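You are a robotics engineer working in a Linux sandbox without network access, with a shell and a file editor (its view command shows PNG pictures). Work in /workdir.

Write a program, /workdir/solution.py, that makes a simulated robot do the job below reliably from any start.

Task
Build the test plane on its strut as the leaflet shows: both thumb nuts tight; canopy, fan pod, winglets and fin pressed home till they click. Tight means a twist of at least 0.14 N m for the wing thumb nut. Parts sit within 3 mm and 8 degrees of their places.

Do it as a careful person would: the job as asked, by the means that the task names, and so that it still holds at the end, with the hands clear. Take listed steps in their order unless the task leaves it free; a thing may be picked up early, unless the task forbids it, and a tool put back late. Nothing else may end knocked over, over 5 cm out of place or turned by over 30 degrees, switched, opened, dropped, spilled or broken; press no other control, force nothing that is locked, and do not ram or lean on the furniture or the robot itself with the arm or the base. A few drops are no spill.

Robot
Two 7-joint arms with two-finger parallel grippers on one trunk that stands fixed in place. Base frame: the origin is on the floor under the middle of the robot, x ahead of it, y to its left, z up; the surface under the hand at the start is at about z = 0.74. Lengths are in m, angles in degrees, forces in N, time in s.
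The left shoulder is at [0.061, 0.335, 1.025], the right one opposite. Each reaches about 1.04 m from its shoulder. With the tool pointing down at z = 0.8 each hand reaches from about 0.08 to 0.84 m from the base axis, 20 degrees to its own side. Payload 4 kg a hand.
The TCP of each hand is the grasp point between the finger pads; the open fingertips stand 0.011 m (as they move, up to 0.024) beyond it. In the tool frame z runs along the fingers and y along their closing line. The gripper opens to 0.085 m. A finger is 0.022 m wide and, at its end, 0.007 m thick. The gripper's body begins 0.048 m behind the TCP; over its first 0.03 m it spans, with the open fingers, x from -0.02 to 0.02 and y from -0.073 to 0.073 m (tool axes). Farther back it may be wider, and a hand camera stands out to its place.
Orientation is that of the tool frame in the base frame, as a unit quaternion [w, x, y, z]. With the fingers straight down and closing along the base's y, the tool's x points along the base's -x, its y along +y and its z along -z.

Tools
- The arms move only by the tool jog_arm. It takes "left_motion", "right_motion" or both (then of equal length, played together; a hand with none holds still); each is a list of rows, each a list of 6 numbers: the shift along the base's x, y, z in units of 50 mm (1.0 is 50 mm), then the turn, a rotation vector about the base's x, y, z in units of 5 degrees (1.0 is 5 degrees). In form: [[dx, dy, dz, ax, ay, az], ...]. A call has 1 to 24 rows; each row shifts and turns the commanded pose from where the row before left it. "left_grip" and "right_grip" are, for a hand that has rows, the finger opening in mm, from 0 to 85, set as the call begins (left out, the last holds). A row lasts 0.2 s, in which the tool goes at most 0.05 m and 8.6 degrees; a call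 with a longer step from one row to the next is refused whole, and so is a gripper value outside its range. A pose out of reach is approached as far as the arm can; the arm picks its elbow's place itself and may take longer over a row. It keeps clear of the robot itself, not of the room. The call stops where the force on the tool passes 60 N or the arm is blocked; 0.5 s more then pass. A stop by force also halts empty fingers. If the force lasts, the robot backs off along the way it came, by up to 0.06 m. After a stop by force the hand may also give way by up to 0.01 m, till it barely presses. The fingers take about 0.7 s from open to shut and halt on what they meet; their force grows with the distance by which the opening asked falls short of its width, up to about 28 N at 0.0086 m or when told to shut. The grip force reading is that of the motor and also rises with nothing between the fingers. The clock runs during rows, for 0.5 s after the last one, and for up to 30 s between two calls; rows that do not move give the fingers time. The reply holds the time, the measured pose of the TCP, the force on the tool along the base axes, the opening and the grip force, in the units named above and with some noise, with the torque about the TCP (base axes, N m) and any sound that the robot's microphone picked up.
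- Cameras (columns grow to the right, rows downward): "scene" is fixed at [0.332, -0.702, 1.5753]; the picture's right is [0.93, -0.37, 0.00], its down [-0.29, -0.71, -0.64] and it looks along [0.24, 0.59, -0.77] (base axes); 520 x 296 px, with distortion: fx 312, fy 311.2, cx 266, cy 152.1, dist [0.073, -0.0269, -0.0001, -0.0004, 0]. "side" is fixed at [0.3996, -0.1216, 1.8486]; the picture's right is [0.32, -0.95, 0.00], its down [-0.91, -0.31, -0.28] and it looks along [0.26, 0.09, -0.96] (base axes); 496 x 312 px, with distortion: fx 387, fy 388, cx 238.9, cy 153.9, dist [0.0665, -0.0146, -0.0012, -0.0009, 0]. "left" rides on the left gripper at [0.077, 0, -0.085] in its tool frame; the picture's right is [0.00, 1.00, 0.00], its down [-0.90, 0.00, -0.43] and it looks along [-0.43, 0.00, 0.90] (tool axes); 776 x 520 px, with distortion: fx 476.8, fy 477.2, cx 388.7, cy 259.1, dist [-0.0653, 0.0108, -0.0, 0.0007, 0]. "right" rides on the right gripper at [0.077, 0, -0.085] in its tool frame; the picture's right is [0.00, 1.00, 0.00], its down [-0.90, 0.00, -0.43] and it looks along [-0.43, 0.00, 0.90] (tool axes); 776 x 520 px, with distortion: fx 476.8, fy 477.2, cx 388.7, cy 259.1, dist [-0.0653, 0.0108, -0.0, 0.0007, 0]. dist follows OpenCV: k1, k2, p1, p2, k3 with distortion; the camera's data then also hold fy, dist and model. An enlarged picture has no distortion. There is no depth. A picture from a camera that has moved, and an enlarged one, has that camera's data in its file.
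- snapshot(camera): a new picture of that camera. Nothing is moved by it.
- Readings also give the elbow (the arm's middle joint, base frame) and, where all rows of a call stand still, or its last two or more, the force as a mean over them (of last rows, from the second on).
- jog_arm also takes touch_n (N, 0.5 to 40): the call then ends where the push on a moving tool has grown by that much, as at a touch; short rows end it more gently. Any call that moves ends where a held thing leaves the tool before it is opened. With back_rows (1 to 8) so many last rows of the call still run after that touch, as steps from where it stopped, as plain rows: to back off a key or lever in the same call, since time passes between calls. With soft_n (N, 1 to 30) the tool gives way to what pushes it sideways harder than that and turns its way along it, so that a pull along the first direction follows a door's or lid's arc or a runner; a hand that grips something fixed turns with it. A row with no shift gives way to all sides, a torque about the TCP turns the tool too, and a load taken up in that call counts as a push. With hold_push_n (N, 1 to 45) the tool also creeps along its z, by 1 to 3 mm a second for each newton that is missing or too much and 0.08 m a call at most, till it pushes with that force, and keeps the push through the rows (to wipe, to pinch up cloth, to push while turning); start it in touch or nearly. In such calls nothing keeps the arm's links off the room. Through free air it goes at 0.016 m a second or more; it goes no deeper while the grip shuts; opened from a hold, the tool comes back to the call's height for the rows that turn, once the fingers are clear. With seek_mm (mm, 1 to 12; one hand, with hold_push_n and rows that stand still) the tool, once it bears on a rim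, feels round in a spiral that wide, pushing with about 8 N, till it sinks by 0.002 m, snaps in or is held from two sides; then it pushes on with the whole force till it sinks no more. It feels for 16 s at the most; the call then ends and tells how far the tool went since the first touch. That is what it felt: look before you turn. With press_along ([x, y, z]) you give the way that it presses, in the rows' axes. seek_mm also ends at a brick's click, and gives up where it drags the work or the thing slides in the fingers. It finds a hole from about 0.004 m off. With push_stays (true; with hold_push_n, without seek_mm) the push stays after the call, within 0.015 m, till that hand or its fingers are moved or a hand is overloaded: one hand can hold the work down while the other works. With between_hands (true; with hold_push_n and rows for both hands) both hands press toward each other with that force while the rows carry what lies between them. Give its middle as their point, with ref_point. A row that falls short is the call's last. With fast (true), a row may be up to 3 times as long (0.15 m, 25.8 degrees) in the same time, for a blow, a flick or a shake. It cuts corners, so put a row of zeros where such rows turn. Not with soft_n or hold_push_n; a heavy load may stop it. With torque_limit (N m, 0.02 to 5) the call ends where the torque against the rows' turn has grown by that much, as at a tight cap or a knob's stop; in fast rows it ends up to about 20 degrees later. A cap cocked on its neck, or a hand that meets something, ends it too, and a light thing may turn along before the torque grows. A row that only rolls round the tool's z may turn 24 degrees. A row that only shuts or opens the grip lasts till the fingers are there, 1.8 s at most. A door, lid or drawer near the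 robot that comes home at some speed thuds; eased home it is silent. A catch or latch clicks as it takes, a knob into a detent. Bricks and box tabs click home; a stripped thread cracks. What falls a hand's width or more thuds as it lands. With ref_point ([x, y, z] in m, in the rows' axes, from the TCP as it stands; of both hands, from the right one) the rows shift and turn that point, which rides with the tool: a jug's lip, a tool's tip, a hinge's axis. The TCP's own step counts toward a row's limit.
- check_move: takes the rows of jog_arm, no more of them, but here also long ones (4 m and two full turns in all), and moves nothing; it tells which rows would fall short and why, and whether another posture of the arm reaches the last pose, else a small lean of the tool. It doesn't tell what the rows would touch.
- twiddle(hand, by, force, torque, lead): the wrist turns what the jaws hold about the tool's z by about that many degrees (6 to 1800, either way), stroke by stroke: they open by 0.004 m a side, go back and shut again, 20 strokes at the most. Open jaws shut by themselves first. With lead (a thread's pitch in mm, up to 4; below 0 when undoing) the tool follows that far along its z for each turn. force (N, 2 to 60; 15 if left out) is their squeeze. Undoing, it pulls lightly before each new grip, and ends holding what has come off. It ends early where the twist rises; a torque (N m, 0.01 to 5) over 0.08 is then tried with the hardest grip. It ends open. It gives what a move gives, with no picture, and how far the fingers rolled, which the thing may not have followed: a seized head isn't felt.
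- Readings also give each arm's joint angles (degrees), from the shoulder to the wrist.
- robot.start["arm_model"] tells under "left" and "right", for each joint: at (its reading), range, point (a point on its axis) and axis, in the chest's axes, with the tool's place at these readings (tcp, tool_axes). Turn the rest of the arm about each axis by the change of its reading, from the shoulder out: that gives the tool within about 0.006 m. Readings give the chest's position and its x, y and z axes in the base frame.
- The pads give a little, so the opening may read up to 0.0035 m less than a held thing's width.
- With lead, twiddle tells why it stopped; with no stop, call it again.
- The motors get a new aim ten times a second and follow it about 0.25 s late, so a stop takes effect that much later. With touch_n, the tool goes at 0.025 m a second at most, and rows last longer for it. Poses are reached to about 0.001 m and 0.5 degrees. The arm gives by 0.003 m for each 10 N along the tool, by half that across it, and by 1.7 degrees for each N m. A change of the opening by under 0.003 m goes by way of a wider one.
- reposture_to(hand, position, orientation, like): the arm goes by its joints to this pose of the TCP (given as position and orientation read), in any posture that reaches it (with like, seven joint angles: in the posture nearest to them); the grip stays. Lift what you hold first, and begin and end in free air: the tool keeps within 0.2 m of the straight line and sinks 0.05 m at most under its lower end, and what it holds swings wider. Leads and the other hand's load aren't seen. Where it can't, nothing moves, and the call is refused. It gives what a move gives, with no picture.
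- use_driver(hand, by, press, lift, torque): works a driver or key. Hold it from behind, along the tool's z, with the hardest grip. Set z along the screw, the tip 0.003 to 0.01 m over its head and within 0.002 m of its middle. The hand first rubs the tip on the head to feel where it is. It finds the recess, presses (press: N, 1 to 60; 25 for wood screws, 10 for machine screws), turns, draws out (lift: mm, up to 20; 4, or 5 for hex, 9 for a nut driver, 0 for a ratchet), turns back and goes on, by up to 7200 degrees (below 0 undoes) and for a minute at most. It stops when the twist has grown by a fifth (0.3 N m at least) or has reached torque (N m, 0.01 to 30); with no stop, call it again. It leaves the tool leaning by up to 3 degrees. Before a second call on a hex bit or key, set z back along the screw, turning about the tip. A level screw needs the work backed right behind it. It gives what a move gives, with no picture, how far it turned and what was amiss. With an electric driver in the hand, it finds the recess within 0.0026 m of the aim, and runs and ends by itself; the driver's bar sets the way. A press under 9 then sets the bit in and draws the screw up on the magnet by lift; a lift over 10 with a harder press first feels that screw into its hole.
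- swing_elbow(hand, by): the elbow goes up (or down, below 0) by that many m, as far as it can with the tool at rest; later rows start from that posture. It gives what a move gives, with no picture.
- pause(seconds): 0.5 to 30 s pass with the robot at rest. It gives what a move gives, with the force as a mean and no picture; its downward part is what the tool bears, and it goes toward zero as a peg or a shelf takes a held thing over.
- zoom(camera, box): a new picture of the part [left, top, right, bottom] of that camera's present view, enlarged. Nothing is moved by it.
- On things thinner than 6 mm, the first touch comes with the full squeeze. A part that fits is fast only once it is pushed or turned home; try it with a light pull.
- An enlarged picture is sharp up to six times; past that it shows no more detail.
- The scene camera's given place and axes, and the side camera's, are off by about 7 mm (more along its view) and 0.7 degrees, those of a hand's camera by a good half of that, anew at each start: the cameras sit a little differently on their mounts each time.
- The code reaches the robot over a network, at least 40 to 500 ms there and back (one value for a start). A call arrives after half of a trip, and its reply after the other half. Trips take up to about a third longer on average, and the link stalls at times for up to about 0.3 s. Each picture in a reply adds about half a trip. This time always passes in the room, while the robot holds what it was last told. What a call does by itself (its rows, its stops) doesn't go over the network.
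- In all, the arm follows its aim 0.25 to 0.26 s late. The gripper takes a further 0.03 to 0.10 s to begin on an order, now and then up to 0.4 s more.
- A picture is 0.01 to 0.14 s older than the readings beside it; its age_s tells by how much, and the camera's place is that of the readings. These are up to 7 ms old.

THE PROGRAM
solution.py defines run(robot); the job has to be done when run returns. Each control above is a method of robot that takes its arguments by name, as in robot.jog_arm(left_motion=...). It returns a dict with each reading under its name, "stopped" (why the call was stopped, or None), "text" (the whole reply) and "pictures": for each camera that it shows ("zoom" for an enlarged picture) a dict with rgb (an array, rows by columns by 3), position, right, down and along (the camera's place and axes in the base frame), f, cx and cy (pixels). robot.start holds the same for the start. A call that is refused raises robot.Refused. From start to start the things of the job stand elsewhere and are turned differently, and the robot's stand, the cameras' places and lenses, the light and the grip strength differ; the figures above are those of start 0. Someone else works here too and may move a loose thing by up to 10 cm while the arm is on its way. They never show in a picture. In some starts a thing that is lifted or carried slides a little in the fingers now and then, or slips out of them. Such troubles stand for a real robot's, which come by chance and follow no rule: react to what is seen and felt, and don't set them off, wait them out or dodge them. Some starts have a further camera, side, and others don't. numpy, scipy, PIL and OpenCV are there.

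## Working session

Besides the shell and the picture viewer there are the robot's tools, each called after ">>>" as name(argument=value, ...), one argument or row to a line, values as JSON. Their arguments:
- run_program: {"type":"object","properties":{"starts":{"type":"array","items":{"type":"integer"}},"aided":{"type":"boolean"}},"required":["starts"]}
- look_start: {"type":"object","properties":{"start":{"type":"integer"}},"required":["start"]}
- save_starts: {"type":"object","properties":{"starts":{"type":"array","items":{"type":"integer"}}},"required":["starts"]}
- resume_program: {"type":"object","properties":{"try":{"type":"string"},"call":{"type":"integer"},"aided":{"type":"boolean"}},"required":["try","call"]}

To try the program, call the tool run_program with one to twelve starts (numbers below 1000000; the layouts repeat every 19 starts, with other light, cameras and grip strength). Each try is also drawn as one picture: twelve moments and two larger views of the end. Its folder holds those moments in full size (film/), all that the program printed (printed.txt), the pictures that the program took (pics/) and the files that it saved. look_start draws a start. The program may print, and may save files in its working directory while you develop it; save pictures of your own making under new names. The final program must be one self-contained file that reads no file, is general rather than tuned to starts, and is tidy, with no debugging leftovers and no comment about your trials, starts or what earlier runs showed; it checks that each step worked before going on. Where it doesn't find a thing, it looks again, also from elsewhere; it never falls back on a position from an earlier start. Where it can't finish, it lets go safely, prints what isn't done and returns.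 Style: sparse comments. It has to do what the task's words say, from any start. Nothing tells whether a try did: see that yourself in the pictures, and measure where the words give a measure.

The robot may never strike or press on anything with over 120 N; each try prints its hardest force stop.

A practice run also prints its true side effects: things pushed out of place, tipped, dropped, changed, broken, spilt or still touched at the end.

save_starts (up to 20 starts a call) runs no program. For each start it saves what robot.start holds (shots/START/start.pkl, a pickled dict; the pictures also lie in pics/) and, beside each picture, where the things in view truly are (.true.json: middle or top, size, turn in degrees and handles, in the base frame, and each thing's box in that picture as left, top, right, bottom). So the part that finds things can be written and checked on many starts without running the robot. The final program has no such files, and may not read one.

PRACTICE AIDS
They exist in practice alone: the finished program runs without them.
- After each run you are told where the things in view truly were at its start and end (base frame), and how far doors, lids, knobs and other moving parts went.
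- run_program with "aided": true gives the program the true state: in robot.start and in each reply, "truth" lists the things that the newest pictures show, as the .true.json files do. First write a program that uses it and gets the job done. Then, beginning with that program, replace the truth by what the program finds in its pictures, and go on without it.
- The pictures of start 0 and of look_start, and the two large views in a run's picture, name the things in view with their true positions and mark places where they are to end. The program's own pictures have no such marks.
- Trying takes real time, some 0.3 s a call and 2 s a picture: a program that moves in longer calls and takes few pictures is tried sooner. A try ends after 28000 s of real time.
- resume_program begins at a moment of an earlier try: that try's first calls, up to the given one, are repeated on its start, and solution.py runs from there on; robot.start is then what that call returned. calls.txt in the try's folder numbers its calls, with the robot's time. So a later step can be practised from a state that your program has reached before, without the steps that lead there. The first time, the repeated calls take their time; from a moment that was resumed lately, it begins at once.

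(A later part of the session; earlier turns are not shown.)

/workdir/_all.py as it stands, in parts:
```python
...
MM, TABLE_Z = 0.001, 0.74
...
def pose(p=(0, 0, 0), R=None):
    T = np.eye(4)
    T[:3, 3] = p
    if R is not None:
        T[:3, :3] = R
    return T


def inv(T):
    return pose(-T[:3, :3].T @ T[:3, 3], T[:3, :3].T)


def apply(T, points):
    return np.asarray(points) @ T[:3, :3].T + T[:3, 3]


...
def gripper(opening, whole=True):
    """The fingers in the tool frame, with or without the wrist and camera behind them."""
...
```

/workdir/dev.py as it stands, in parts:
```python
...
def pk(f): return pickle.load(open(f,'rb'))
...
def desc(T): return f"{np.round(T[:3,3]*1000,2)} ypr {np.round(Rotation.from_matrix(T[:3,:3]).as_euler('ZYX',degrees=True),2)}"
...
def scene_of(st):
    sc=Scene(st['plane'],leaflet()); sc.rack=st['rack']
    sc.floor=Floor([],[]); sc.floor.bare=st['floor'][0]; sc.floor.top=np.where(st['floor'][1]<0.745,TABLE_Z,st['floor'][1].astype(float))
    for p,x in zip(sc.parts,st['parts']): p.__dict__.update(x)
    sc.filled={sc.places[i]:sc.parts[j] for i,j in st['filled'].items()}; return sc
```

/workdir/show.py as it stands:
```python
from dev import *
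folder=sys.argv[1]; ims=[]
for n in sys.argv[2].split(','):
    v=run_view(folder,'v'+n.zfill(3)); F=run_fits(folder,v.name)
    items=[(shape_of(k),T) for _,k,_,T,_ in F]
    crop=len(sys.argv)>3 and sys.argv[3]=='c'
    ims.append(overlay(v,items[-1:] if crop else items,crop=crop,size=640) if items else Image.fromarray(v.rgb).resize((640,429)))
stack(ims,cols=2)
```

View /workdir/runs/024_start29/film.png

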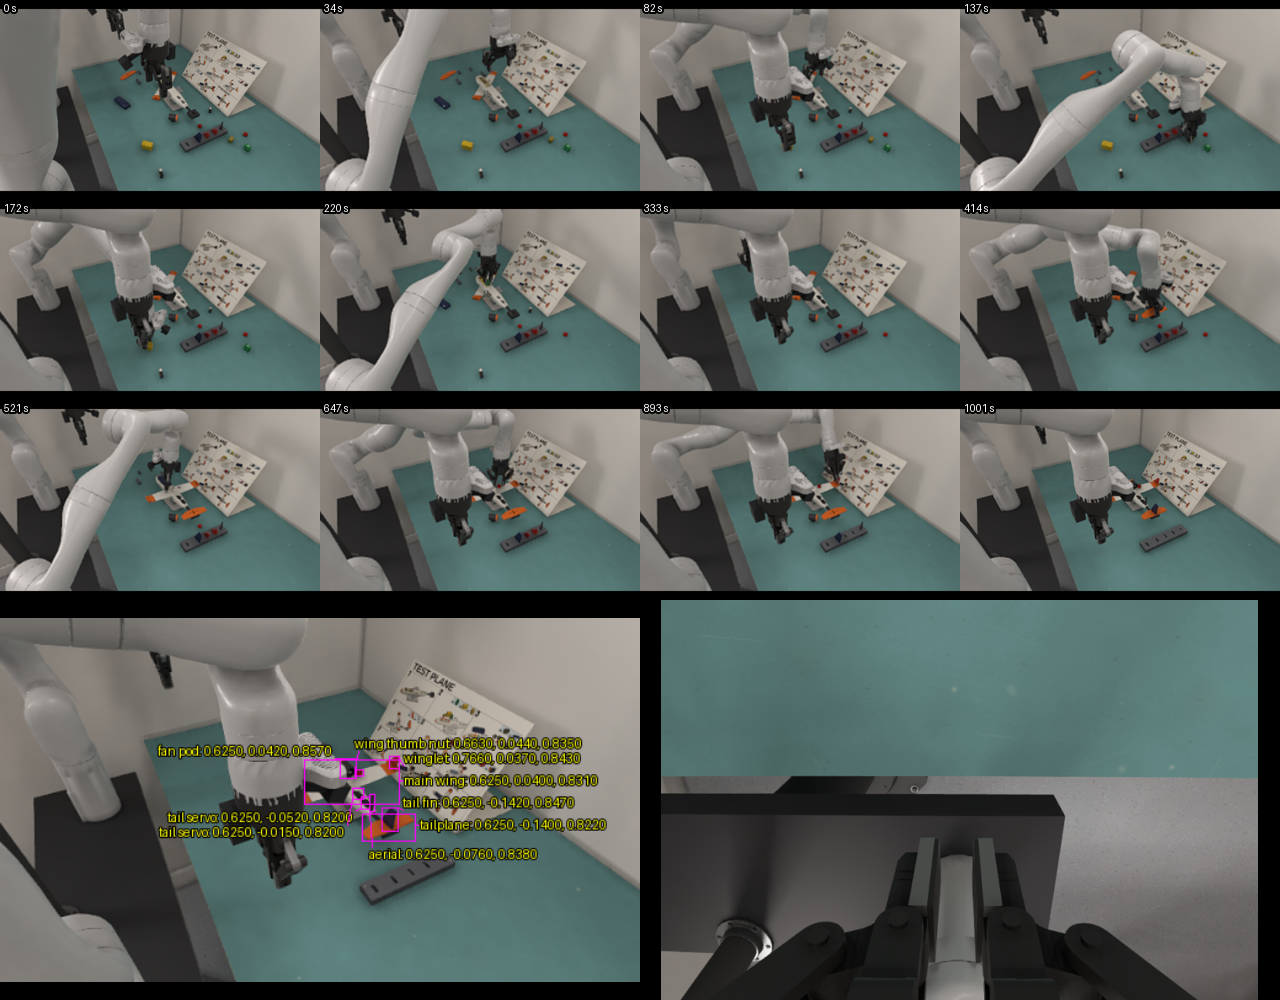

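```bash
cd /workdir && sed -n 145,252p runs/024_start26/log.txt | cut -c1-200
```

```text
   alike 0.67 713
== SITS receiver [0.  0.3 0.1] [ 0.1 -0.3  0.1] ([0.675, -0.051, 0.821], 90.0, 0)
-- state 86
== MOVE servo right relay w12 sqFalse tilt 0/0 cost 1.8 from [ 712.8 -211.4  739.9] [179.3   0.    0. ] to [520.  -0. 740.] [120.   0.   0.]
#87 t223 jog_ r motion=14 grip=26.0 -> [ 716.  -212.3  969.4] tilt0 F [-0.5, -0.5, -0.4] w25.7 J [13. -7.]
#88 t224 repo r  -> [ 716.9 -212.2  969.9] tilt0 F [0.0, 0.3, -0.1] w25.7 J [  2. -10.]
#89 t226 jog_ r motion=6 -> [ 716.1 -212.   840.4] tilt0 F [-0.3, -0.8, -0.9] w25.7 J [ -0. -11.]
#90 picture v090 zoom
   fit check servo score 0.88 n228 moved [ 0.5 -0.6  0. ] [ 0.  -0.  -0.5]
   alike 0.9 458
#91 t233 jog_ r touch_n=4 motion=9 -> [ 716.2 -211.   774.6] tilt0 F [0.3, 0.2, 0.5] w25.7 J [ -0. -11.]
#92 t234 jog_ r touch_n=4 motion=2 -> [ 716.8 -211.2  769.4] tilt0 F [-0.1, 0.6, 0.6] w25.7 J [ -0. -12.]
#93 t235 jog_ r motion=3 grip=0.0 -> [ 716.4 -211.5  769.9] tilt0 F [-1.3, -0.3, 0.6] w12.2 J [ -0. -12.]
#94 t240 jog_ r motion=16 -> [521.8  -3.8 969.5] tilt0 F [0.5, 0.7, -0.2] w12.2 J [ 11. -90.]
#95 t242 jog_ r motion=8 -> [520.7  -4.5 788.7] tilt0 F [0.1, 1.1, 0.6] w12.2 J [ 10. -88.]
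#96 t243 jog_ r touch_n=2 motion=3 -> [521.9  -3.9 775.1] tilt0 F [-0.7, -0.2, -0.2] w12.2 J [ 10. -88.]
#97 t245 jog_ r touch_n=1.5 motion=7 -> [521.8  -3.9 769.8] tilt0 F [-0.3, 0.1, 0.5] w12.2 J [ 10. -88.] stopped in row 7 (right hand): TOUCH; 
#98 t247 jog_ r motion=1 grip=26.0 -> [521.8  -3.9 769.8] tilt0 F [0.1, 0.9, 0.0] w25.8 J [ 10. -88.]
#99 t248 jog_ r motion=6 -> [522.   -3.4 839.7] tilt0 F [-0.2, -0.4, 0.4] w25.8 J [ 11. -89.]
#100 picture v100 zoom
  recognise servo 1 () {} [519.8  -0.1 740. ] [119.6  -0.    0. ] 5.3s
-- state 100
== MOVE servo right mount roll0 w12 sqTrue tilt 0/0 cost 0.2 from [519.8  -0.1 740. ] [119.6  -0.    0. ] to [ 675.  -165.8  804.7] [89.9  0.  -0. ]
#101 t263 jog_ r motion=24 grip=26.0 -> [519.9  -0.1 969.4] tilt0 F [-0.1, 0.4, 1.1] w25.8 J [-26.  56.]
#102 t264 jog_ r motion=2 grip=26.0 -> [519.5   0.2 969.6] tilt0 F [0.0, 0.2, -1.3] w25.8 J [-30.  71.]
#103 t266 repo r  -> [518.9   0.8 970.5] tilt0 F [-0.8, 0.1, 0.4] w25.8 J [ 1. 85.]
#104 t268 jog_ r motion=5 -> [519.4   0.6 852.6] tilt0 F [-0.2, -0.3, 0.2] w25.8 J [-0. 84.]
#105 picture v105 zoom
   fit check servo score 0.90 n244 moved [-0.8 -0.1  0. ] [-0.   0.   0.5]
   alike 0.91 439
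#106 t276 jog_ r touch_n=4 motion=9 -> [520.4   0.2 787.4] tilt0 F [-0.4, 0.3, -0.7] w25.8 J [ 0. 85.]
#107 t277 jog_ r touch_n=4 motion=2 -> [520.    0.8 782.3] tilt0 F [0.3, 0.8, 0.2] w25.8 J [ 0. 85.]
#108 t279 jog_ r motion=3 grip=0.0 -> [520.    0.8 782.6] tilt0 F [-0.4, 0.5, 0.0] w12.0 J [ 0. 85.]
#109 t282 jog_ r motion=13 -> [ 675.6 -163.3  970.6] tilt0 F [-0.3, 0.6, 0.0] w12.0 J [ 7. 77.]
#110 t284 jog_ r motion=4 -> [ 675.1 -163.7  881.7] tilt0 F [0.2, -0.4, -0.4] w12.0 J [ 8. 78.]
#111 picture v111 zoom
   fit in_hand servo score 0.86 n172 moved [-0.1 -0.2  0. ] [ 0.   0.2 -0. ]
   hold servo  [-0.1  0.2 -0. ] [ 0.  -0.2  0. ] true ([0.9, -0.1, -0.1], 0, 0)
   fit aligned joined score 0.82 n115 moved [ 0.4 -0.1  0. ] [-0.  0. -0.]
#112 t286 jog_ r motion=2 -> [ 675.7 -163.7  865.5] tilt0 F [1.0, 0.6, -0.6] w12.0 J [ 7. 79.]
#113 t288 jog_ r touch_n=4 motion=9 -> [ 675.4 -164.4  859.7] tilt0 F [-0.4, -0.7, -1.5] w12.0 J [ 7. 79.] stopped in row 5 (right hand): TOUCH; 
#114 t289 jog_ r motion=1 -> [ 676.  -163.7  866.1] tilt0 F [0.1, -0.4, -0.3] w12.0 J [ 7. 78.]
#115 t290 jog_ r touch_n=4 motion=9 -> [ 675.4 -164.5  860.1] tilt0 F [-0.3, -0.3, 0.2] w12.0 J [ 7. 78.] stopped in row 5 (right hand): TOUCH; 
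#116 t309 jog_ r hold_push_n=8 press_along=[0.0, -0.0, -1.0] seek_mm=2.5 motion=6 -> [ 673.9 -165.4  847.7] tilt2 F [-0.8, 0.5, 8.2] w12.0 J [ 5. 80.] the right tool went since the first touch: [-0.00
#117 t310 jog_ r motion=1 grip=20.0 -> [ 674.1 -165.1  847.6] tilt2 F [-0.6, -0.1, -0.2] w19.7 J [ 5. 80.]
#118 t312 jog_ r motion=6 -> [ 673.5 -167.4  911.5] tilt0 F [0.0, -0.1, -0.2] w19.7 J [ 5. 76.]
#119 picture v119 zoom
   fit aligned joined score 0.81 n125 moved [ 0.3 -0.2 -0. ] [-0. -0. -0.]
   fit in_place servo score 0.83 n209 moved [-0.2  0.1  0.4] [-0.3  0.   0.2]
   fit in_place servo score 0.84 n213 moved [ 0.6  0.1 -0.8] [-0.2 -0.1  0.3]
   fit in_place servo score 0.67 n219 moved [ 0.2  0.2 -0.2] [ 0.1 -0.   0.3]
   fit in_place servo score 0.59 n221 moved [ 0.2  0.2 -0.4] [0.  0.1 0.1]
   alike 0.94 445
== SITS servo [-0.2  0.1  0.4] [ 0.2  0.  -0.3] ([0.675, -0.166, 0.82], -89.0, 0)
-- state 119
== MOVE servo right relay w12 sqTrue tilt 40/40 cost 1.8 from [ 705.9 -303.3  740.3] [-95.1   0.    0. ] to [ 460. -180.  740.] [60.  0.  0.]
#120 t324 jog_ r motion=24 grip=26.0 -> [ 637.5 -280.2  965. ] tilt22 F [0.0, 0.6, 0.8] w26.1 J [-17. -22.] right hand out of reach, approached as far as the arm can: row 16 (row 16: joint 6 at its en
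#121 t326 jog_ r motion=2 grip=26.0 -> [ 639.5 -296.9  966. ] tilt23 F [0.2, -0.1, 0.5] w26.1 J [-19. -34.]
#122 t328 repo r  -> [ 701.6 -361.4  969.7] tilt40 F [0.8, 0.3, 0.7] w26.1 J [ -0. -73.]
#123 t330 jog_ r motion=6 -> [ 700.1 -360.3  819.4] tilt40 F [-1.1, 0.4, 0.0] w26.1 J [ -1. -62.]
#124 picture v124 zoom
   fit check servo score 0.94 n217 moved [-0.6 -0.1  0.1] [-0. -0. -1.]
   alike 0.91 430
#125 t337 jog_ r touch_n=4 motion=9 -> [ 704.3 -318.3  770.3] tilt40 F [0.1, -0.4, 0.1] w26.1 J [ -2. -60.]
#126 t338 jog_ r touch_n=4 motion=2 -> [ 705.1 -315.8  767.1] tilt40 F [0.8, -0.1, -0.5] w26.1 J [ -2. -60.]
#127 t340 jog_ r motion=3 grip=0.0 -> [ 704.9 -315.9  767.2] tilt40 F [-0.4, 0.6, -0.7] w12.1 J [ -2. -60.]
#128 t345 jog_ r motion=24 -> [ 642.1 -301.5  969.5] tilt40 F [0.4, -0.4, 0.3] w12.1 J [-40. -63.] right hand out of reach, approached as far as the arm can: row 16 (row 16: joint 6 at its end (1 is a
#129 t346 jog_ r motion=6 -> [ 635.6 -298.9  970.5] tilt39 F [0.1, -0.5, 0.0] w12.1 J [-31. -58.] right hand out of reach, approached as far as the arm can: row 1 (row 1: joint 6 at its end (1 is at t
#131 t348 jog_ r motion=7 -> [ 724.8 -350.1  970.5] tilt40 F [-0.4, -0.7, -0.9] w12.1 J [-29. -85.]
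#132 t350 repo r  -> [ 724.9 -350.3  970.4] tilt40 F [-0.5, 0.3, -0.8] w12.1 J [ -2. -78.]
#133 t353 jog_ r motion=10 -> [ 704.7 -315.4  774.7] tilt40 F [0.2, 0.8, -0.4] w12.1 J [ -2. -61.]
#134 t354 jog_ r touch_n=2 motion=1 -> [ 704.6 -315.4  773.7] tilt40 F [0.4, -0.5, -0.2] w12.1 J [ -2. -61.]
#135 t356 jog_ r touch_n=1.5 motion=7 -> [ 705.2 -316.   767.3] tilt40 F [-0.2, -0.5, 0.9] w12.1 J [ -2. -60.] stopped in row 7 (right hand): TOUCH; 
#136 t357 jog_ r motion=1 grip=26.0 -> [ 705.2 -316.1  767.2] tilt40 F [-0.4, -0.4, 0.8] w26.1 J [ -2. -60.]
#137 t359 jog_ r motion=6 -> [ 701.7 -361.3  820.7] tilt40 F [0.0, -0.3, -0.3] w26.1 J [ -1. -62.]
#138 picture v138 zoom
   fit check servo score 0.94 n219 moved [0.2 0.4 0. ] [-0.   0.  -0.2]
   alike 0.91 433
!! TROUBLE the right arm finds no way
!! step the right arm finds no way
-- state 138
== MOVE servo right relay w12 sqTrue tilt 40/40 cost 1.9 from [ 706.2 -302.9  740.4] [-96.3   0.    0. ] to [ 460. -180.  740.] [60.  0.  0.]
#139 t369 jog_ r motion=6 grip=26.0 -> [ 699.6 -360.4  970. ] tilt40 F [-0.7, -0.2, -0.3] w26.1 J [ -0. -73.]
#140 t370 jog_ r motion=6 -> [ 700.1 -360.3  819.5] tilt40 F [-0.1, 1.2, -0.6] w26.1 J [ -1. -62.]
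#141 picture v141 zoom
   fit check servo score 0.96 n219 moved [0.7 0.2 0. ] [-0.   0.   0.3]
   alike 0.91 430
#142 t378 jog_ r touch_n=4 motion=9 -> [ 705.8 -319.   770. ] tilt40 F [-0.3, 0.1, 1.2] w26.1 J [ -2. -60.]
#143 t379 jog_ r touch_n=4 motion=2 -> [ 705.3 -316.2  766.9] tilt40 F [0.0, -0.5, 0.8] w26.1 J [ -2. -61.]
#144 t381 jog_ r motion=3 grip=0.0 -> [ 705.4 -316.1  766.9] tilt40 F [-0.8, -0.2, 0.1] w12.0 J [ -2. -61.]
#145 t385 jog_ r motion=24 -> [ 652.4 -305.2  969. ] tilt40 F [-0.5, 0.5, 0.2] w12.0 J [-40. -65.] right hand out of reach, approached as far as the arm can: row 15 (row 15: joint 6 at its end (1 is a
#146 t386 jog_ r motion=6 -> [ 643.3 -300.5  968. ] tilt40 F [0.0, 0.4, -0.6] w12.0 J [-39. -63.] right hand out of reach, approached as far as the arm can: row 1 (row 1: joint 6 at its end (1 is at t
#148 t388 jog_ r motion=6 -> [ 725.1 -350.4  970.8] tilt40 F [0.6, -0.2, -0.1] w12.0 J [-38. -87.]
#149 t391 repo r  -> [ 725.2 -350.4  970.4] tilt40 F [-0.6, 0.2, -0.2] w12.0 J [ -0. -78.]
#150 t394 jog_ r motion=10 -> [ 705.  -315.9  775.3] tilt40 F [0.3, -0.8, 0.3] w12.0 J [ -2. -61.]
#151 t394 jog_ r touch_n=2 motion=1 -> [ 705.2 -316.2  773. ] tilt40 F [0.2, 0.5, -0.3] w12.0 J [ -3. -61.]
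#152 t397 jog_ r touch_n=1.5 motion=7 -> [ 705.4 -316.3  766.8] tilt40 F [0.4, -0.2, 1.4] w12.0 J [ -3. -61.] stopped in row 7 (right hand): TOUCH; 
#153 t398 jog_ r motion=1 grip=26.0 -> [ 705.4 -316.3  766.7] tilt40 F [-0.4, 0.3, 0.2] w26.0 J [ -3. -61.]
#154 t400 jog_ r motion=6 -> [ 700.2 -360.9  819.9] tilt40 F [0.9, 1.0, -0.4] w26.7 J [ -2. -62.]
#155 picture v155 zoom
   fit check servo score 0.95 n219 moved [-0.5  0.2  0. ] [-0.  -0.  -0.3]
   alike 0.91 431
!! TROUBLE the right arm finds no way
!! step the right arm finds no way
-- state 155
== MOVE servo right relay w12 sqTrue tilt 40/40 cost 1.8 from [ 706.6 -303.1  740.5] [-96.3   0.   -0. ] to [ 460. -180.  740.] [60.  0.  0.]
#156 t408 jog_ r motion=6 grip=26.0 -> [ 700.8 -359.6  970.6] tilt40 F [-0.2, 0.0, -0.7] w26.0 J [ -1. -73.]
#157 t410 jog_ r motion=6 -> [ 700.1 -360.6  819.5] tilt40 F [1.0, -0.8, -0.3] w26.0 J [ -2. -62.]
```

```bash
cd /workdir && sed -n 88,152p runs/024_start21/log.txt | cut -c1-200; sed -n 628,685p runs/024_start19/log.txt | cut -c1-200
```

```text
   fit in_place nose weight score 0.96 n66 moved [ 0.2  0.1 -0.1] [-0.1 -0.1 -0. ]
   fit in_place nose weight score 0.73 n70 moved [ 0.3  0.1 -0.3] [-0.   0.3  0.1]
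   fit in_place nose weight score 0.76 n72 moved [ 0.5  0.  -0.6] [-0.4  0.3 -0. ]
   fit in_place nose weight score 0.57 n78 moved [ 0.1  0.1 -0. ] [-0.2 -0.  -0. ]
   alike 0.83 526
== SITS nose weight [-0.2 -0.1 -0.1] [180.   -0.1  -0.1] ([0.625, 0.566, 0.824], -90.0, 0)
-- state 61
== MOVE battery left mount roll0 w23 sqTrue tilt 0/0 cost 0.2 from [600.7  67.4 740.1] [170.7   0.    0. ] to [624.7 532.6 810.3] [89.9 -0.  -0. ]
#62 t161 jog_ l motion=14 grip=37.0 -> [600.5  68.1 969.3] tilt0 F [0.8, -0.2, -0.6] w36.8 J [ 14. -11.]
#63 t163 jog_ l motion=5 -> [599.6  68.2 849.5] tilt0 F [0.3, -0.1, -0.1] w36.8 J [14. -9.]
#64 picture v064 zoom
   fit check battery score 0.91 n147 moved [ 0.5 -0.8  0. ] [-0.  -0.   0.2]
   alike 0.96 1474
#65 t171 jog_ l touch_n=4 motion=9 -> [600.7  67.  786. ] tilt0 F [-0.7, 0.4, 0.3] w36.8 J [13. -8.]
#66 t172 jog_ l touch_n=4 motion=2 -> [600.5  68.  781.2] tilt0 F [-0.7, 0.1, -0.4] w36.8 J [13. -8.]
#67 t174 jog_ l motion=3 grip=0.0 -> [600.6  68.  781.3] tilt0 F [0.5, -0.5, 1.0] w22.7 J [13. -8.]
#68 t177 jog_ l motion=18 -> [600.7 100.8 972.1] tilt1 F [0.1, -0.3, 0.6] w0.0 J [14. -2.] stopped in row 10 (left hand): the held thing left the tool; 
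!! TROUBLE a part slipped out of the fingers
!! step a part slipped out of the fingers
-- state 68
#69 t178 jog_ l motion=3 grip=85.0 -> [604.  102.2 968.7] tilt15 F [-0.8, 0.3, 0.7] w85.1 J [ 20. -19.]
#70 t180 repo l  -> [602.4 100.5 969.8] tilt15 F [-0.4, 0.1, -0.3] w85.1 J [  1. -30.]
#71 t181 jog_ l motion=3 -> [602.8 101.5 934. ] tilt15 F [0.1, 1.1, 0.0] w85.1 J [  1. -30.]
#72 picture v072 wide
#73 t185 jog_ l motion=14 grip=85.0 -> [600.9 152.8 970.2] tilt0 F [0.3, -0.4, 0.6] w85.1 J [  20. -100.]
#74 t187 repo l  -> [601.1 153.1 969.4] tilt0 F [0.1, 0.2, 0.6] w85.1 J [   2. -107.]
#75 t188 jog_ l motion=3 -> [600.3 152.5 926.7] tilt0 F [0.8, 0.0, 0.2] w85.1 J [   2. -107.]
#76 picture v076 wide
  recognise battery 2 (False,) {} [493.7  74.3 740. ] [21.7 -0.  -0. ] 4.5s
== MOVE battery left mount roll0 w23 sqTrue tilt 0/0 cost 0.2 from [493.7  74.3 740. ] [21.7 -0.  -0. ] to [624.7 532.6 810.3] [89.9 -0.  -0. ]
#77 t196 jog_ l motion=11 grip=37.0 -> [493.4  75.5 969.5] tilt0 F [-0.5, -0.3, -0.5] w37.1 J [-16. -59.]
#78 t198 jog_ l motion=5 -> [492.   73.6 851.2] tilt0 F [0.0, -0.3, -1.1] w37.1 J [-14. -61.]
#79 picture v079 zoom
   fit check battery score 0.41 n147 moved [-0.9  0.5 -0. ] [-0.   0.  -0.5]
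   alike 0.74 1470
#80 t204 jog_ l touch_n=4 motion=9 -> [492.1  74.1 785.8] tilt0 F [-0.2, -0.6, 0.7] w37.1 J [-12. -62.]
#81 t206 jog_ l touch_n=4 motion=2 -> [492.1  74.2 781.3] tilt0 F [0.8, 0.3, 0.0] w37.1 J [-12. -62.]
#82 t207 jog_ l motion=3 grip=0.0 -> [492.2  74.3 781.5] tilt0 F [-0.6, -0.6, 0.4] w30.1 J [-12. -62.]
#83 t208 jog_ l motion=1 grip=37.0 -> [492.1  74.3 781.5] tilt0 F [0.4, -0.3, 0.2] w36.7 J [-12. -62.]
#84 t210 jog_ l motion=6 -> [492.4  73.8 852.4] tilt0 F [0.2, -0.1, 0.8] w36.7 J [-14. -61.]
!! TROUBLE the fingers missed the battery
!! step the fingers missed the battery
-- state 84
#85 t213 jog_ l motion=8 grip=85.0 -> [493.6  74.1 970.4] tilt15 F [0.0, 0.1, 0.6] w85.1 J [-17. -50.]
#86 t214 jog_ l motion=3 -> [495.   75.3 933. ] tilt15 F [-0.4, 0.4, -0.4] w85.1 J [-16. -52.]
#87 picture v087 wide
#88 t218 jog_ l motion=14 grip=85.0 -> [493.2 127.2 970.3] tilt0 F [-0.1, 0.3, -0.2] w85.1 J [   1. -114.]
#89 t219 jog_ l motion=3 -> [492.  126.  927.2] tilt0 F [-0.2, -0.4, 0.2] w85.1 J [   1. -114.]
#90 picture v090 wide
  recognise battery 2 (False,) {} [492.3  77.3 740. ] [21.8 -0.  -0. ] 1.0s
== MOVE battery left mount roll0 w23 sqTrue tilt 0/0 cost 0.2 from [492.3  77.3 740. ] [21.8 -0.  -0. ] to [624.7 532.6 810.3] [89.9 -0.  -0. ]
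#91 t224 jog_ l motion=11 grip=37.0 -> [492.6  77.2 969.9] tilt0 F [0.2, -0.2, -0.2] w37.5 J [-16. -59.]
#92 t226 jog_ l motion=5 -> [491.6  76.1 852. ] tilt0 F [-0.3, 0.5, -0.5] w37.5 J [-14. -61.]
#93 picture v093 zoom
   fit check battery score 0.47 n147 moved [-1.1 -0.1  0. ] [0.  0.  0.8]
   alike 0.74 1470
#94 t232 jog_ l touch_n=4 motion=9 -> [490.3  76.2 785.5] tilt0 F [-0.5, -0.2, 0.6] w37.5 J [-12. -63.]
#95 t234 jog_ l touch_n=4 motion=2 -> [490.2  76.4 780.5] tilt0 F [1.3, 0.8, -0.4] w37.5 J [-12. -63.]
#96 t235 jog_ l motion=1 -> [491.4  75.8 780.7] tilt0 F [0.1, 0.0, -0.2] w37.5 J [-12. -63.]
#97 t236 jog_ l motion=1 -> [491.1  76.  781.9] tilt0 F [0.6, 0.4, 0.1] w37.5 J [-12. -63.]
#98 t237 jog_ l motion=3 grip=0.0 -> [491.1  76.  781.7] tilt0 F [0.3, -0.4, 0.2] w30.0 J [-11. -63.]
#99 t238 jog_ l motion=1 grip=37.0 -> [491.1  76.1 781.8] tilt0 F [-0.7, 0.4, 0.3] w37.0 J [-11. -63.]
#100 t240 jog_ l motion=6 -> [490.   76.3 851. ] tilt0 F [-0.2, 0.2, 0.2] w37.0 J [-14. -62.]
!! TROUBLE the fingers missed the battery
!! step the fingers missed the battery
-- state 395
== MOVE winglet right mount roll9 w4 sqTrue tilt 60/61 cost 5.0 from [ 679.9 -284.7  751.3] [90. -0. -0.] to [816.   -9.8 824.8] [90.1 -0.4 -8.9]
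#396 t982 jog_ r motion=10 grip=18.0 -> [ 681.6 -361.7  969.4] tilt60 F [0.5, -0.8, -0.2] w17.9 J [-33. 107.]
#397 t985 repo r  -> [ 679.2 -363.7  969.6] tilt60 F [0.3, 0.4, 0.0] w17.9 J [ -0. 115.]
#398 t987 jog_ r motion=7 -> [ 680.6 -364.   816.7] tilt60 F [-0.2, -0.5, 1.7] w17.9 J [  1. 127.]
#399 picture v399 zoom
   fit check winglet score 0.87 n105 moved [-0.2  0.1  0. ] [-0.1 -0.  -0. ]
   alike 0.83 139
#400 t993 jog_ r touch_n=4 motion=9 -> [ 679.  -307.   784.5] tilt60 F [0.3, -0.7, 0.3] w17.9 J [ -1. 131.]
#401 t994 jog_ r touch_n=4 motion=2 -> [ 678.9 -302.8  782.4] tilt60 F [0.1, 0.5, 0.3] w17.9 J [ -1. 131.]
#402 t994 jog_ r motion=1 -> [ 679.2 -303.1  782.9] tilt60 F [0.4, -0.3, 0.1] w17.9 J [ -1. 131.]
#403 t996 jog_ r motion=3 grip=0.0 -> [ 679.7 -303.3  783.1] tilt60 F [-0.3, 0.4, 0.2] w4.3 J [ -1. 131.]
#404 t1000 jog_ r motion=14 -> [791.7 -28.7 968.3] tilt61 F [0.7, 0.5, -1.1] w4.3 J [ -4. 102.]
#405 t1001 jog_ r motion=5 -> [810.1 -28.  880.3] tilt61 F [-0.5, 0.3, 0.0] w4.3 J [ -5. 105.]
#406 picture v406 zoom
   fit in_hand winglet score 0.24 n13 moved [ 0.2 -0.   0.3] [-0. -0.  0.]
   hold winglet !! SLID [-6.9 -1.7  4.3] [-0.1 -1.9 -0. ] true ([-1.2, -0.2, -0.5], 9, 9)
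   fit aligned wing score 0.69 n60 moved [-1.   0.2 -0. ] [-0.  -0.  -0.1]
#407 t1002 jog_ r motion=1 -> [809.7 -30.5 870.7] tilt62 F [0.8, -0.1, -0.8] w4.3 J [ -6. 106.]
#408 t1004 jog_ r touch_n=4 motion=6 -> [811.2 -29.9 860.6] tilt63 F [0.4, 0.1, -0.1] w4.3 J [ -6. 106.]
#409 t1006 jog_ r hold_push_n=10 press_along=[0.15, 0.01, -0.99] motion=6 -> [811.7 -29.1 855. ] tilt63 F [-6.2, -0.9, 8.6] w4.3 J [ -6. 104.]
#410 t1007 jog_ r touch_n=3 motion=11 -> [811.8 -29.  855.7] tilt63 F [-2.3, -0.3, 3.0] w4.3 J [ -6. 103.] stopped in row 2 (right hand): TOUCH; 
#411 t1008 jog_ r motion=2 -> [811.5 -29.4 855.5] tilt63 F [-2.1, 1.9, 3.4] w4.3 J [ -6. 106.]
#412 t1010 jog_ r hold_push_n=18 press_along=[0.15, 0.01, -0.99] motion=6 -> [811.7 -28.8 854.9] tilt63 F [-11.7, -1.9, 17.7] w4.3 J [ -6. 104.]
#413 t1011 jog_ r touch_n=3 motion=11 -> [811.6 -29.2 855.4] tilt63 F [-2.2, 0.3, 1.9] w4.3 J [ -7. 105.] stopped in row 2 (right hand): TOUCH; 
#414 t1012 jog_ r motion=2 -> [811.2 -29.6 855.4] tilt63 F [0.2, 3.1, 1.8] w4.3 J [ -7. 107.]
#415 t1013 jog_ r hold_push_n=26 press_along=[0.15, 0.01, -0.99] motion=6 -> [812.  -29.2 854.3] tilt64 F [-14.3, -2.0, 23.8] w4.3 J [ -7. 104.]
#416 t1014 jog_ r touch_n=3 motion=11 -> [811.5 -29.4 855.3] tilt64 F [-1.6, 0.2, 2.0] w4.3 J [ -8. 106.] stopped in row 2 (right hand): TOUCH; 
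#417 t1015 jog_ r motion=2 -> [811.1 -29.4 855.2] tilt63 F [0.4, 1.7, 3.4] w4.3 J [ -8. 106.]
#418 t1016 jog_ r motion=1 grip=12.0 -> [810.2 -30.2 853.6] tilt63 F [0.0, 0.7, -0.3] w11.9 J [ -8. 107.]
#419 t1018 jog_ r motion=6 -> [803.9 -92.8 887.4] tilt60 F [0.6, -0.5, -0.3] w11.9 J [ -7. 109.]
#420 picture v420 zoom
   fit aligned wing score 0.58 n238 moved [-0.4  0.9 -0. ] [-0. -0. -0.]
   fit in_place winglet score 0.94 n138 moved [-0.2 -0.1  0.4] [0.2 0.8 0.3]
   fit in_place winglet score 0.89 n153 moved [-0.7 -0.1 -1. ] [-0.2  0.1  0.1]
   fit in_place winglet score 0.81 n156 moved [-0.9 -0.  -2.2] [-0.6 -0.6  0.4]
   fit in_place winglet score 0.43 n180 moved [-0.3  0.3 -0.6] [ 1.  -0.1  0.2]
   alike 0.52 292
== SITS winglet [-0.2 -0.1  0.4] [0.3 0.8 0.2] ([0.815, -0.012, 0.844], -90.0, 0)
!! TROUBLE the winglet is not home
!! step the winglet is not home
-- state 420
!! step no way to take the winglet
-- state 420
#421 t1029 jog_ r motion=15 grip=85.0 -> [786.3 -31.2 968.8] tilt25 F [0.1, 0.9, -0.1] w85.4 J [40. -8.]
#422 t1031 repo r  -> [786.8 -31.  969.9] tilt25 F [-0.3, -0.5, 0.3] w85.4 J [  0. -22.]
#423 t1032 jog_ r motion=2 -> [787.6 -30.4 950.5] tilt25 F [-0.3, 0.6, 0.4] w85.4 J [  0. -22.]
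#424 picture v424 zoom
   fit aligned wing score 0.68 n173 moved [0.6 0.7 0. ] [-0. -0. -0.]
   fit in_place winglet score 0.99 n60 moved [0.  0.2 0. ] [-0.3  0.  -0. ]
   fit in_place winglet score 0.93 n96 moved [-0.1 -0.  -0. ] [-0.3 -0.1 -0. ]
   fit in_place winglet score 0.91 n96 moved [-0.2 -0.2 -0.1] [-0.2 -0.3 -0.1]
   fit in_place winglet score 0.91 n113 moved [-0.3 -0.2 -0.2] [ 0.1 -0.3 -0.2]
   alike 0.88 205
== SITS winglet [0.  0.2 0. ] [-0.   0.  -0.3] ([0.815, -0.012, 0.844], -90.0, 0)
!! step no way to take the winglet
```

```bash
cd /workdir && sed -n '128,131p' runs/024_start26/calls.txt | cut -c1-700; python3 - <<'E'
from dev import *
for f in sorted(glob.glob('runs/024_start26/v*.pk')):
    d=pk(f); t=[(t['centre'],t['tilt']) for t in d['truth'] or [] if t['name']=='aerial']
    if t: print(f[-7:],t)
E
python3 show.py 024_start26 124,138; ls runs/024_start26/film
```

```text
128 344.8 s jog_arm
129 345.8 s jog_arm
130 348.1 s jog_arm
131 350.2 s reposture_to
v002.pk [([0.765, -0.385, 0.776], 0)]
v004.pk [([0.765, -0.385, 0.776], 0)]
v007.pk [([0.765, -0.385, 0.776], 0)]
v009.pk [([0.765, -0.385, 0.776], 0)]
v012.pk [([0.765, -0.385, 0.776], 0)]
v015.pk [([0.765, -0.385, 0.776], 0)]
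v018.pk [([0.765, -0.385, 0.776], 0)]
v021.pk [([0.765, -0.385, 0.776], 0)]
v024.pk [([0.765, -0.385, 0.776], 0)]
v026.pk [([0.765, -0.385, 0.776], 0)]
v029.pk [([0.765, -0.385, 0.776], 0)]
v032.pk [([0.765, -0.385, 0.776], 0)]
v035.pk [([0.765, -0.385, 0.776], 0)]
v038.pk [([0.765, -0.385, 0.776], 0)]
v042.pk [([0.765, -0.385, 0.776], 0)]
v049.pk [([0.765, -0.385, 0.776], 0)]
v054.pk [([0.765, -0.385, 0.776], 0)]
v057.pk [([0.765, -0.385, 0.776], 0)]
v064.pk [([0.765, -0.385, 0.776], 0)]
v069.pk [([0.765, -0.385, 0.776], 0)]
v072.pk [([0.765, -0.385, 0.776], 0)]
v078.pk [([0.765, -0.385, 0.776], 0)]
v086.pk [([0.765, -0.385, 0.776], 0)]
v090.pk [([0.765, -0.385, 0.776], 0)]
v100.pk [([0.765, -0.385, 0.776], 0)]
v105.pk [([0.765, -0.385, 0.776], 0)]
v111.pk [([0.765, -0.385, 0.776], 0)]
v119.pk [([0.765, -0.385, 0.776], 0)]
v124.pk [([0.765, -0.385, 0.776], 0)]
v138.pk [([0.766, -0.336, 0.752], 110)]
v141.pk [([0.766, -0.336, 0.752], 110)]
v155.pk [([0.766, -0.336, 0.752], 110)]
v158.pk [([0.766, -0.336, 0.752], 110)]
v172.pk [([0.766, -0.336, 0.752], 110)]
00_0s.png
01_24s.png
02_45s.png
03_69s.png
04_87s.png
05_135s.png
06_164s.png
07_199s.png
08_249s.png
09_326s.png
10_388s.png
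11_440s.png
```

View /workdir/runs/024_start26/film.png

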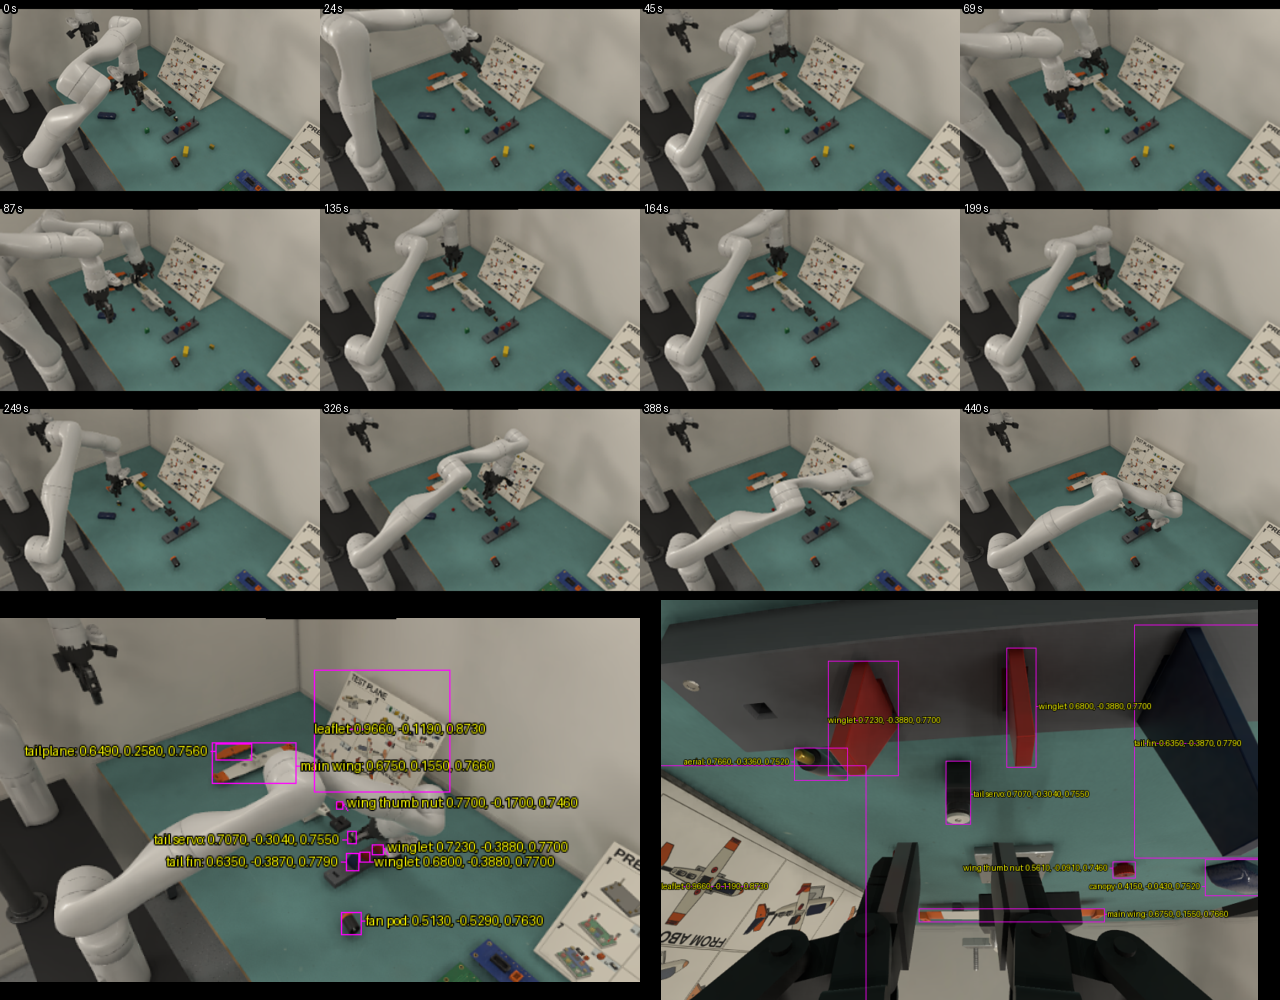

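```bash
cd /workdir && cat sim_plan.py | head -60; cat allplan.sh; python3 - <<'E'
from dev import *
st=pk('runs/024_start26/state119.pk'); sc=scene_of(st)
aer=[p for p in sc.parts if p.kind=='aerial'][0]; print(desc(aer.T))
T=pk('runs/024_start26/v124.pk')['tool']; print(desc(T))
pts=apply(aer.T,aer.shape.skin)
for name,p,op in (('above',[700.1,-360.3,819.4],26),('mid',[702,-340,795],26),('near',[704.3,-318.3,770.3],26),('at',[705.1,-315.8,767.1],26),('shut',[704.9,-315.9,767.2],12),('up10',[704.9,-315.9,777],12),('up20',[704.9,-315.9,787],12),('up40',[704.9,-315.9,807],12)):
    P=pose(np.array(p)*MM-st['hands'][1][1],T[:3,:3]); q=apply(inv(P),pts)
    g=[(q@s.planes[:,:3].T+s.planes[:,3]).max(1) for s in gripper(op).solids]
    i=np.argmin([x.min() for x in g]); print(name,i,round(g[i].min()*1000,1),np.round(q[g[i].argmin()]*1000))
E
```

```text
from dev import *
class FakeRobot:
    def __init__(s,start): s.start=start
def fake_floor(F):
    fl=Floor([],[]); P=apply(inv(F),fl.points)/MM; x,y=P[...,0],P[...,1]
    mat=(np.abs(y)<405)&(x<580)&(x>-900)
    taken=~mat|((np.abs(x)<205)&(y<-200))
    for cx,cy,a,b in((268,87,24,7),(268,-87,24,7),(359,41,17,5),(359,-41,17,5)): taken|=(np.abs(x-cx)<a)&(np.abs(y-cy)<b)
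    taken|=(x<-645)&(np.abs(y)<120)
    fl.bare=~taken&(fl.points[...,0]>0.3); fl.raise_over(taken); return fl
def world(s):
    parts,F=true_things(s); st=pk(f'shots/{s}/start.pkl'); robot=FakeRobot(st)
    hands=[Hand(robot,side,st) for side in('left','right')]
    sc=Scene(F,leaflet()); sc.floor=fake_floor(F); sc.rack=F@pose([-0.276,0.04,-0.08])
    for p,(_,slot) in zip(sc.parts[-4:],RACK_SLOTS): p.T=sc.rack@slot; p.depth=RACK_DEPTH
    if s==5: parts.append(('thumb nut',pose([0.718,0.188,0.74]),0))
    for n,T,tl in parts:
        p=[p for p in sc.parts if p.kind==n and p.T is None]
        if not p: continue
        if tl>0:
            T=turned(T,turn(T[:3,1],tl*{(2,'tailplane'):-1}.get((s,n),1)),apply(T,p[0].shape.middle)); T=shifted(T,EZ*max(0,0.74-apply(T,p[0].shape.corners)[:,2].min()))
        else: T=shifted(T,EZ*((0.74 if T[2,3]<0.748 else 0.754)-T[2,3]))
        p[0].T=T
    return sc,hands
def tell(m,part): 
    t=lambda w:f"{angle(w.poses[0][:3,2],-EZ):.0f}"
    return f"{m.hand.side[0]}{'' if m.offset is not None else '>relay'} w{m.grasp.width:.0f} {t(m.pick[0])}/{t(m.put[0])}"+(f" roll{angle(m.offset[:3,2],EZ):.0f}" if m.offset is not None and m.offset[2,2]<0.9999 else '')+f" c{m.cost:.1f}"+('*' if len(m.pick[1].poses)>2 else '')
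def play(sc,hands):
    pl=Planner(sc,hands); out=[]
    for place in sc.places:
        for k in range(6):
            c=pl.choose(place)
            if not c: out.append(place.kind.upper()+' FAIL'); break
            p,m=c
            if m.cost>1.5 or m.offset is None: out.append(p.kind+' '+tell(m,p)+('' if m.grasp.square else ' skew'))
            p.T=m.landing
            if m.offset is not None: break
        if not c or m.offset is None: p=[p for p in sc.parts if p.kind==place.kind and not p.mounted][0]
        p.T=sc.seat(place); p.mounted=True; sc.filled[place]=p
    return ' | '.join(out)
if __name__=='__main__':
  for s in map(int,sys.argv[1].split(',')) if len(sys.argv)>1 else range(19):
    t0=time.time(); out=play(*world(s)); print(s,f'{time.time()-t0:.0f}s',out,flush=True)
python3 -c "import dev"
timeout 560 python3 sim_plan.py 0,1,2,3,4,5,6,7,8 > /tmp/a.txt 2>&1 &
timeout 560 python3 sim_plan.py 9,10,11,12,13,14,15,16,17,18 > /tmp/b.txt 2>&1; wait; cat /tmp/a.txt /tmp/b.txtTraceback (most recent call last):
  File "<stdin>", line 3, in <module>
  File "/workdir/dev.py", line 32, in desc
    def desc(T): return f"{np.round(T[:3,3]*1000,2)} ypr {np.round(Rotation.from_matrix(T[:3,:3]).as_euler('ZYX',degrees=True),2)}"
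                                    ~^^^^^^
TypeError: 'NoneType' object is not subscriptable
```

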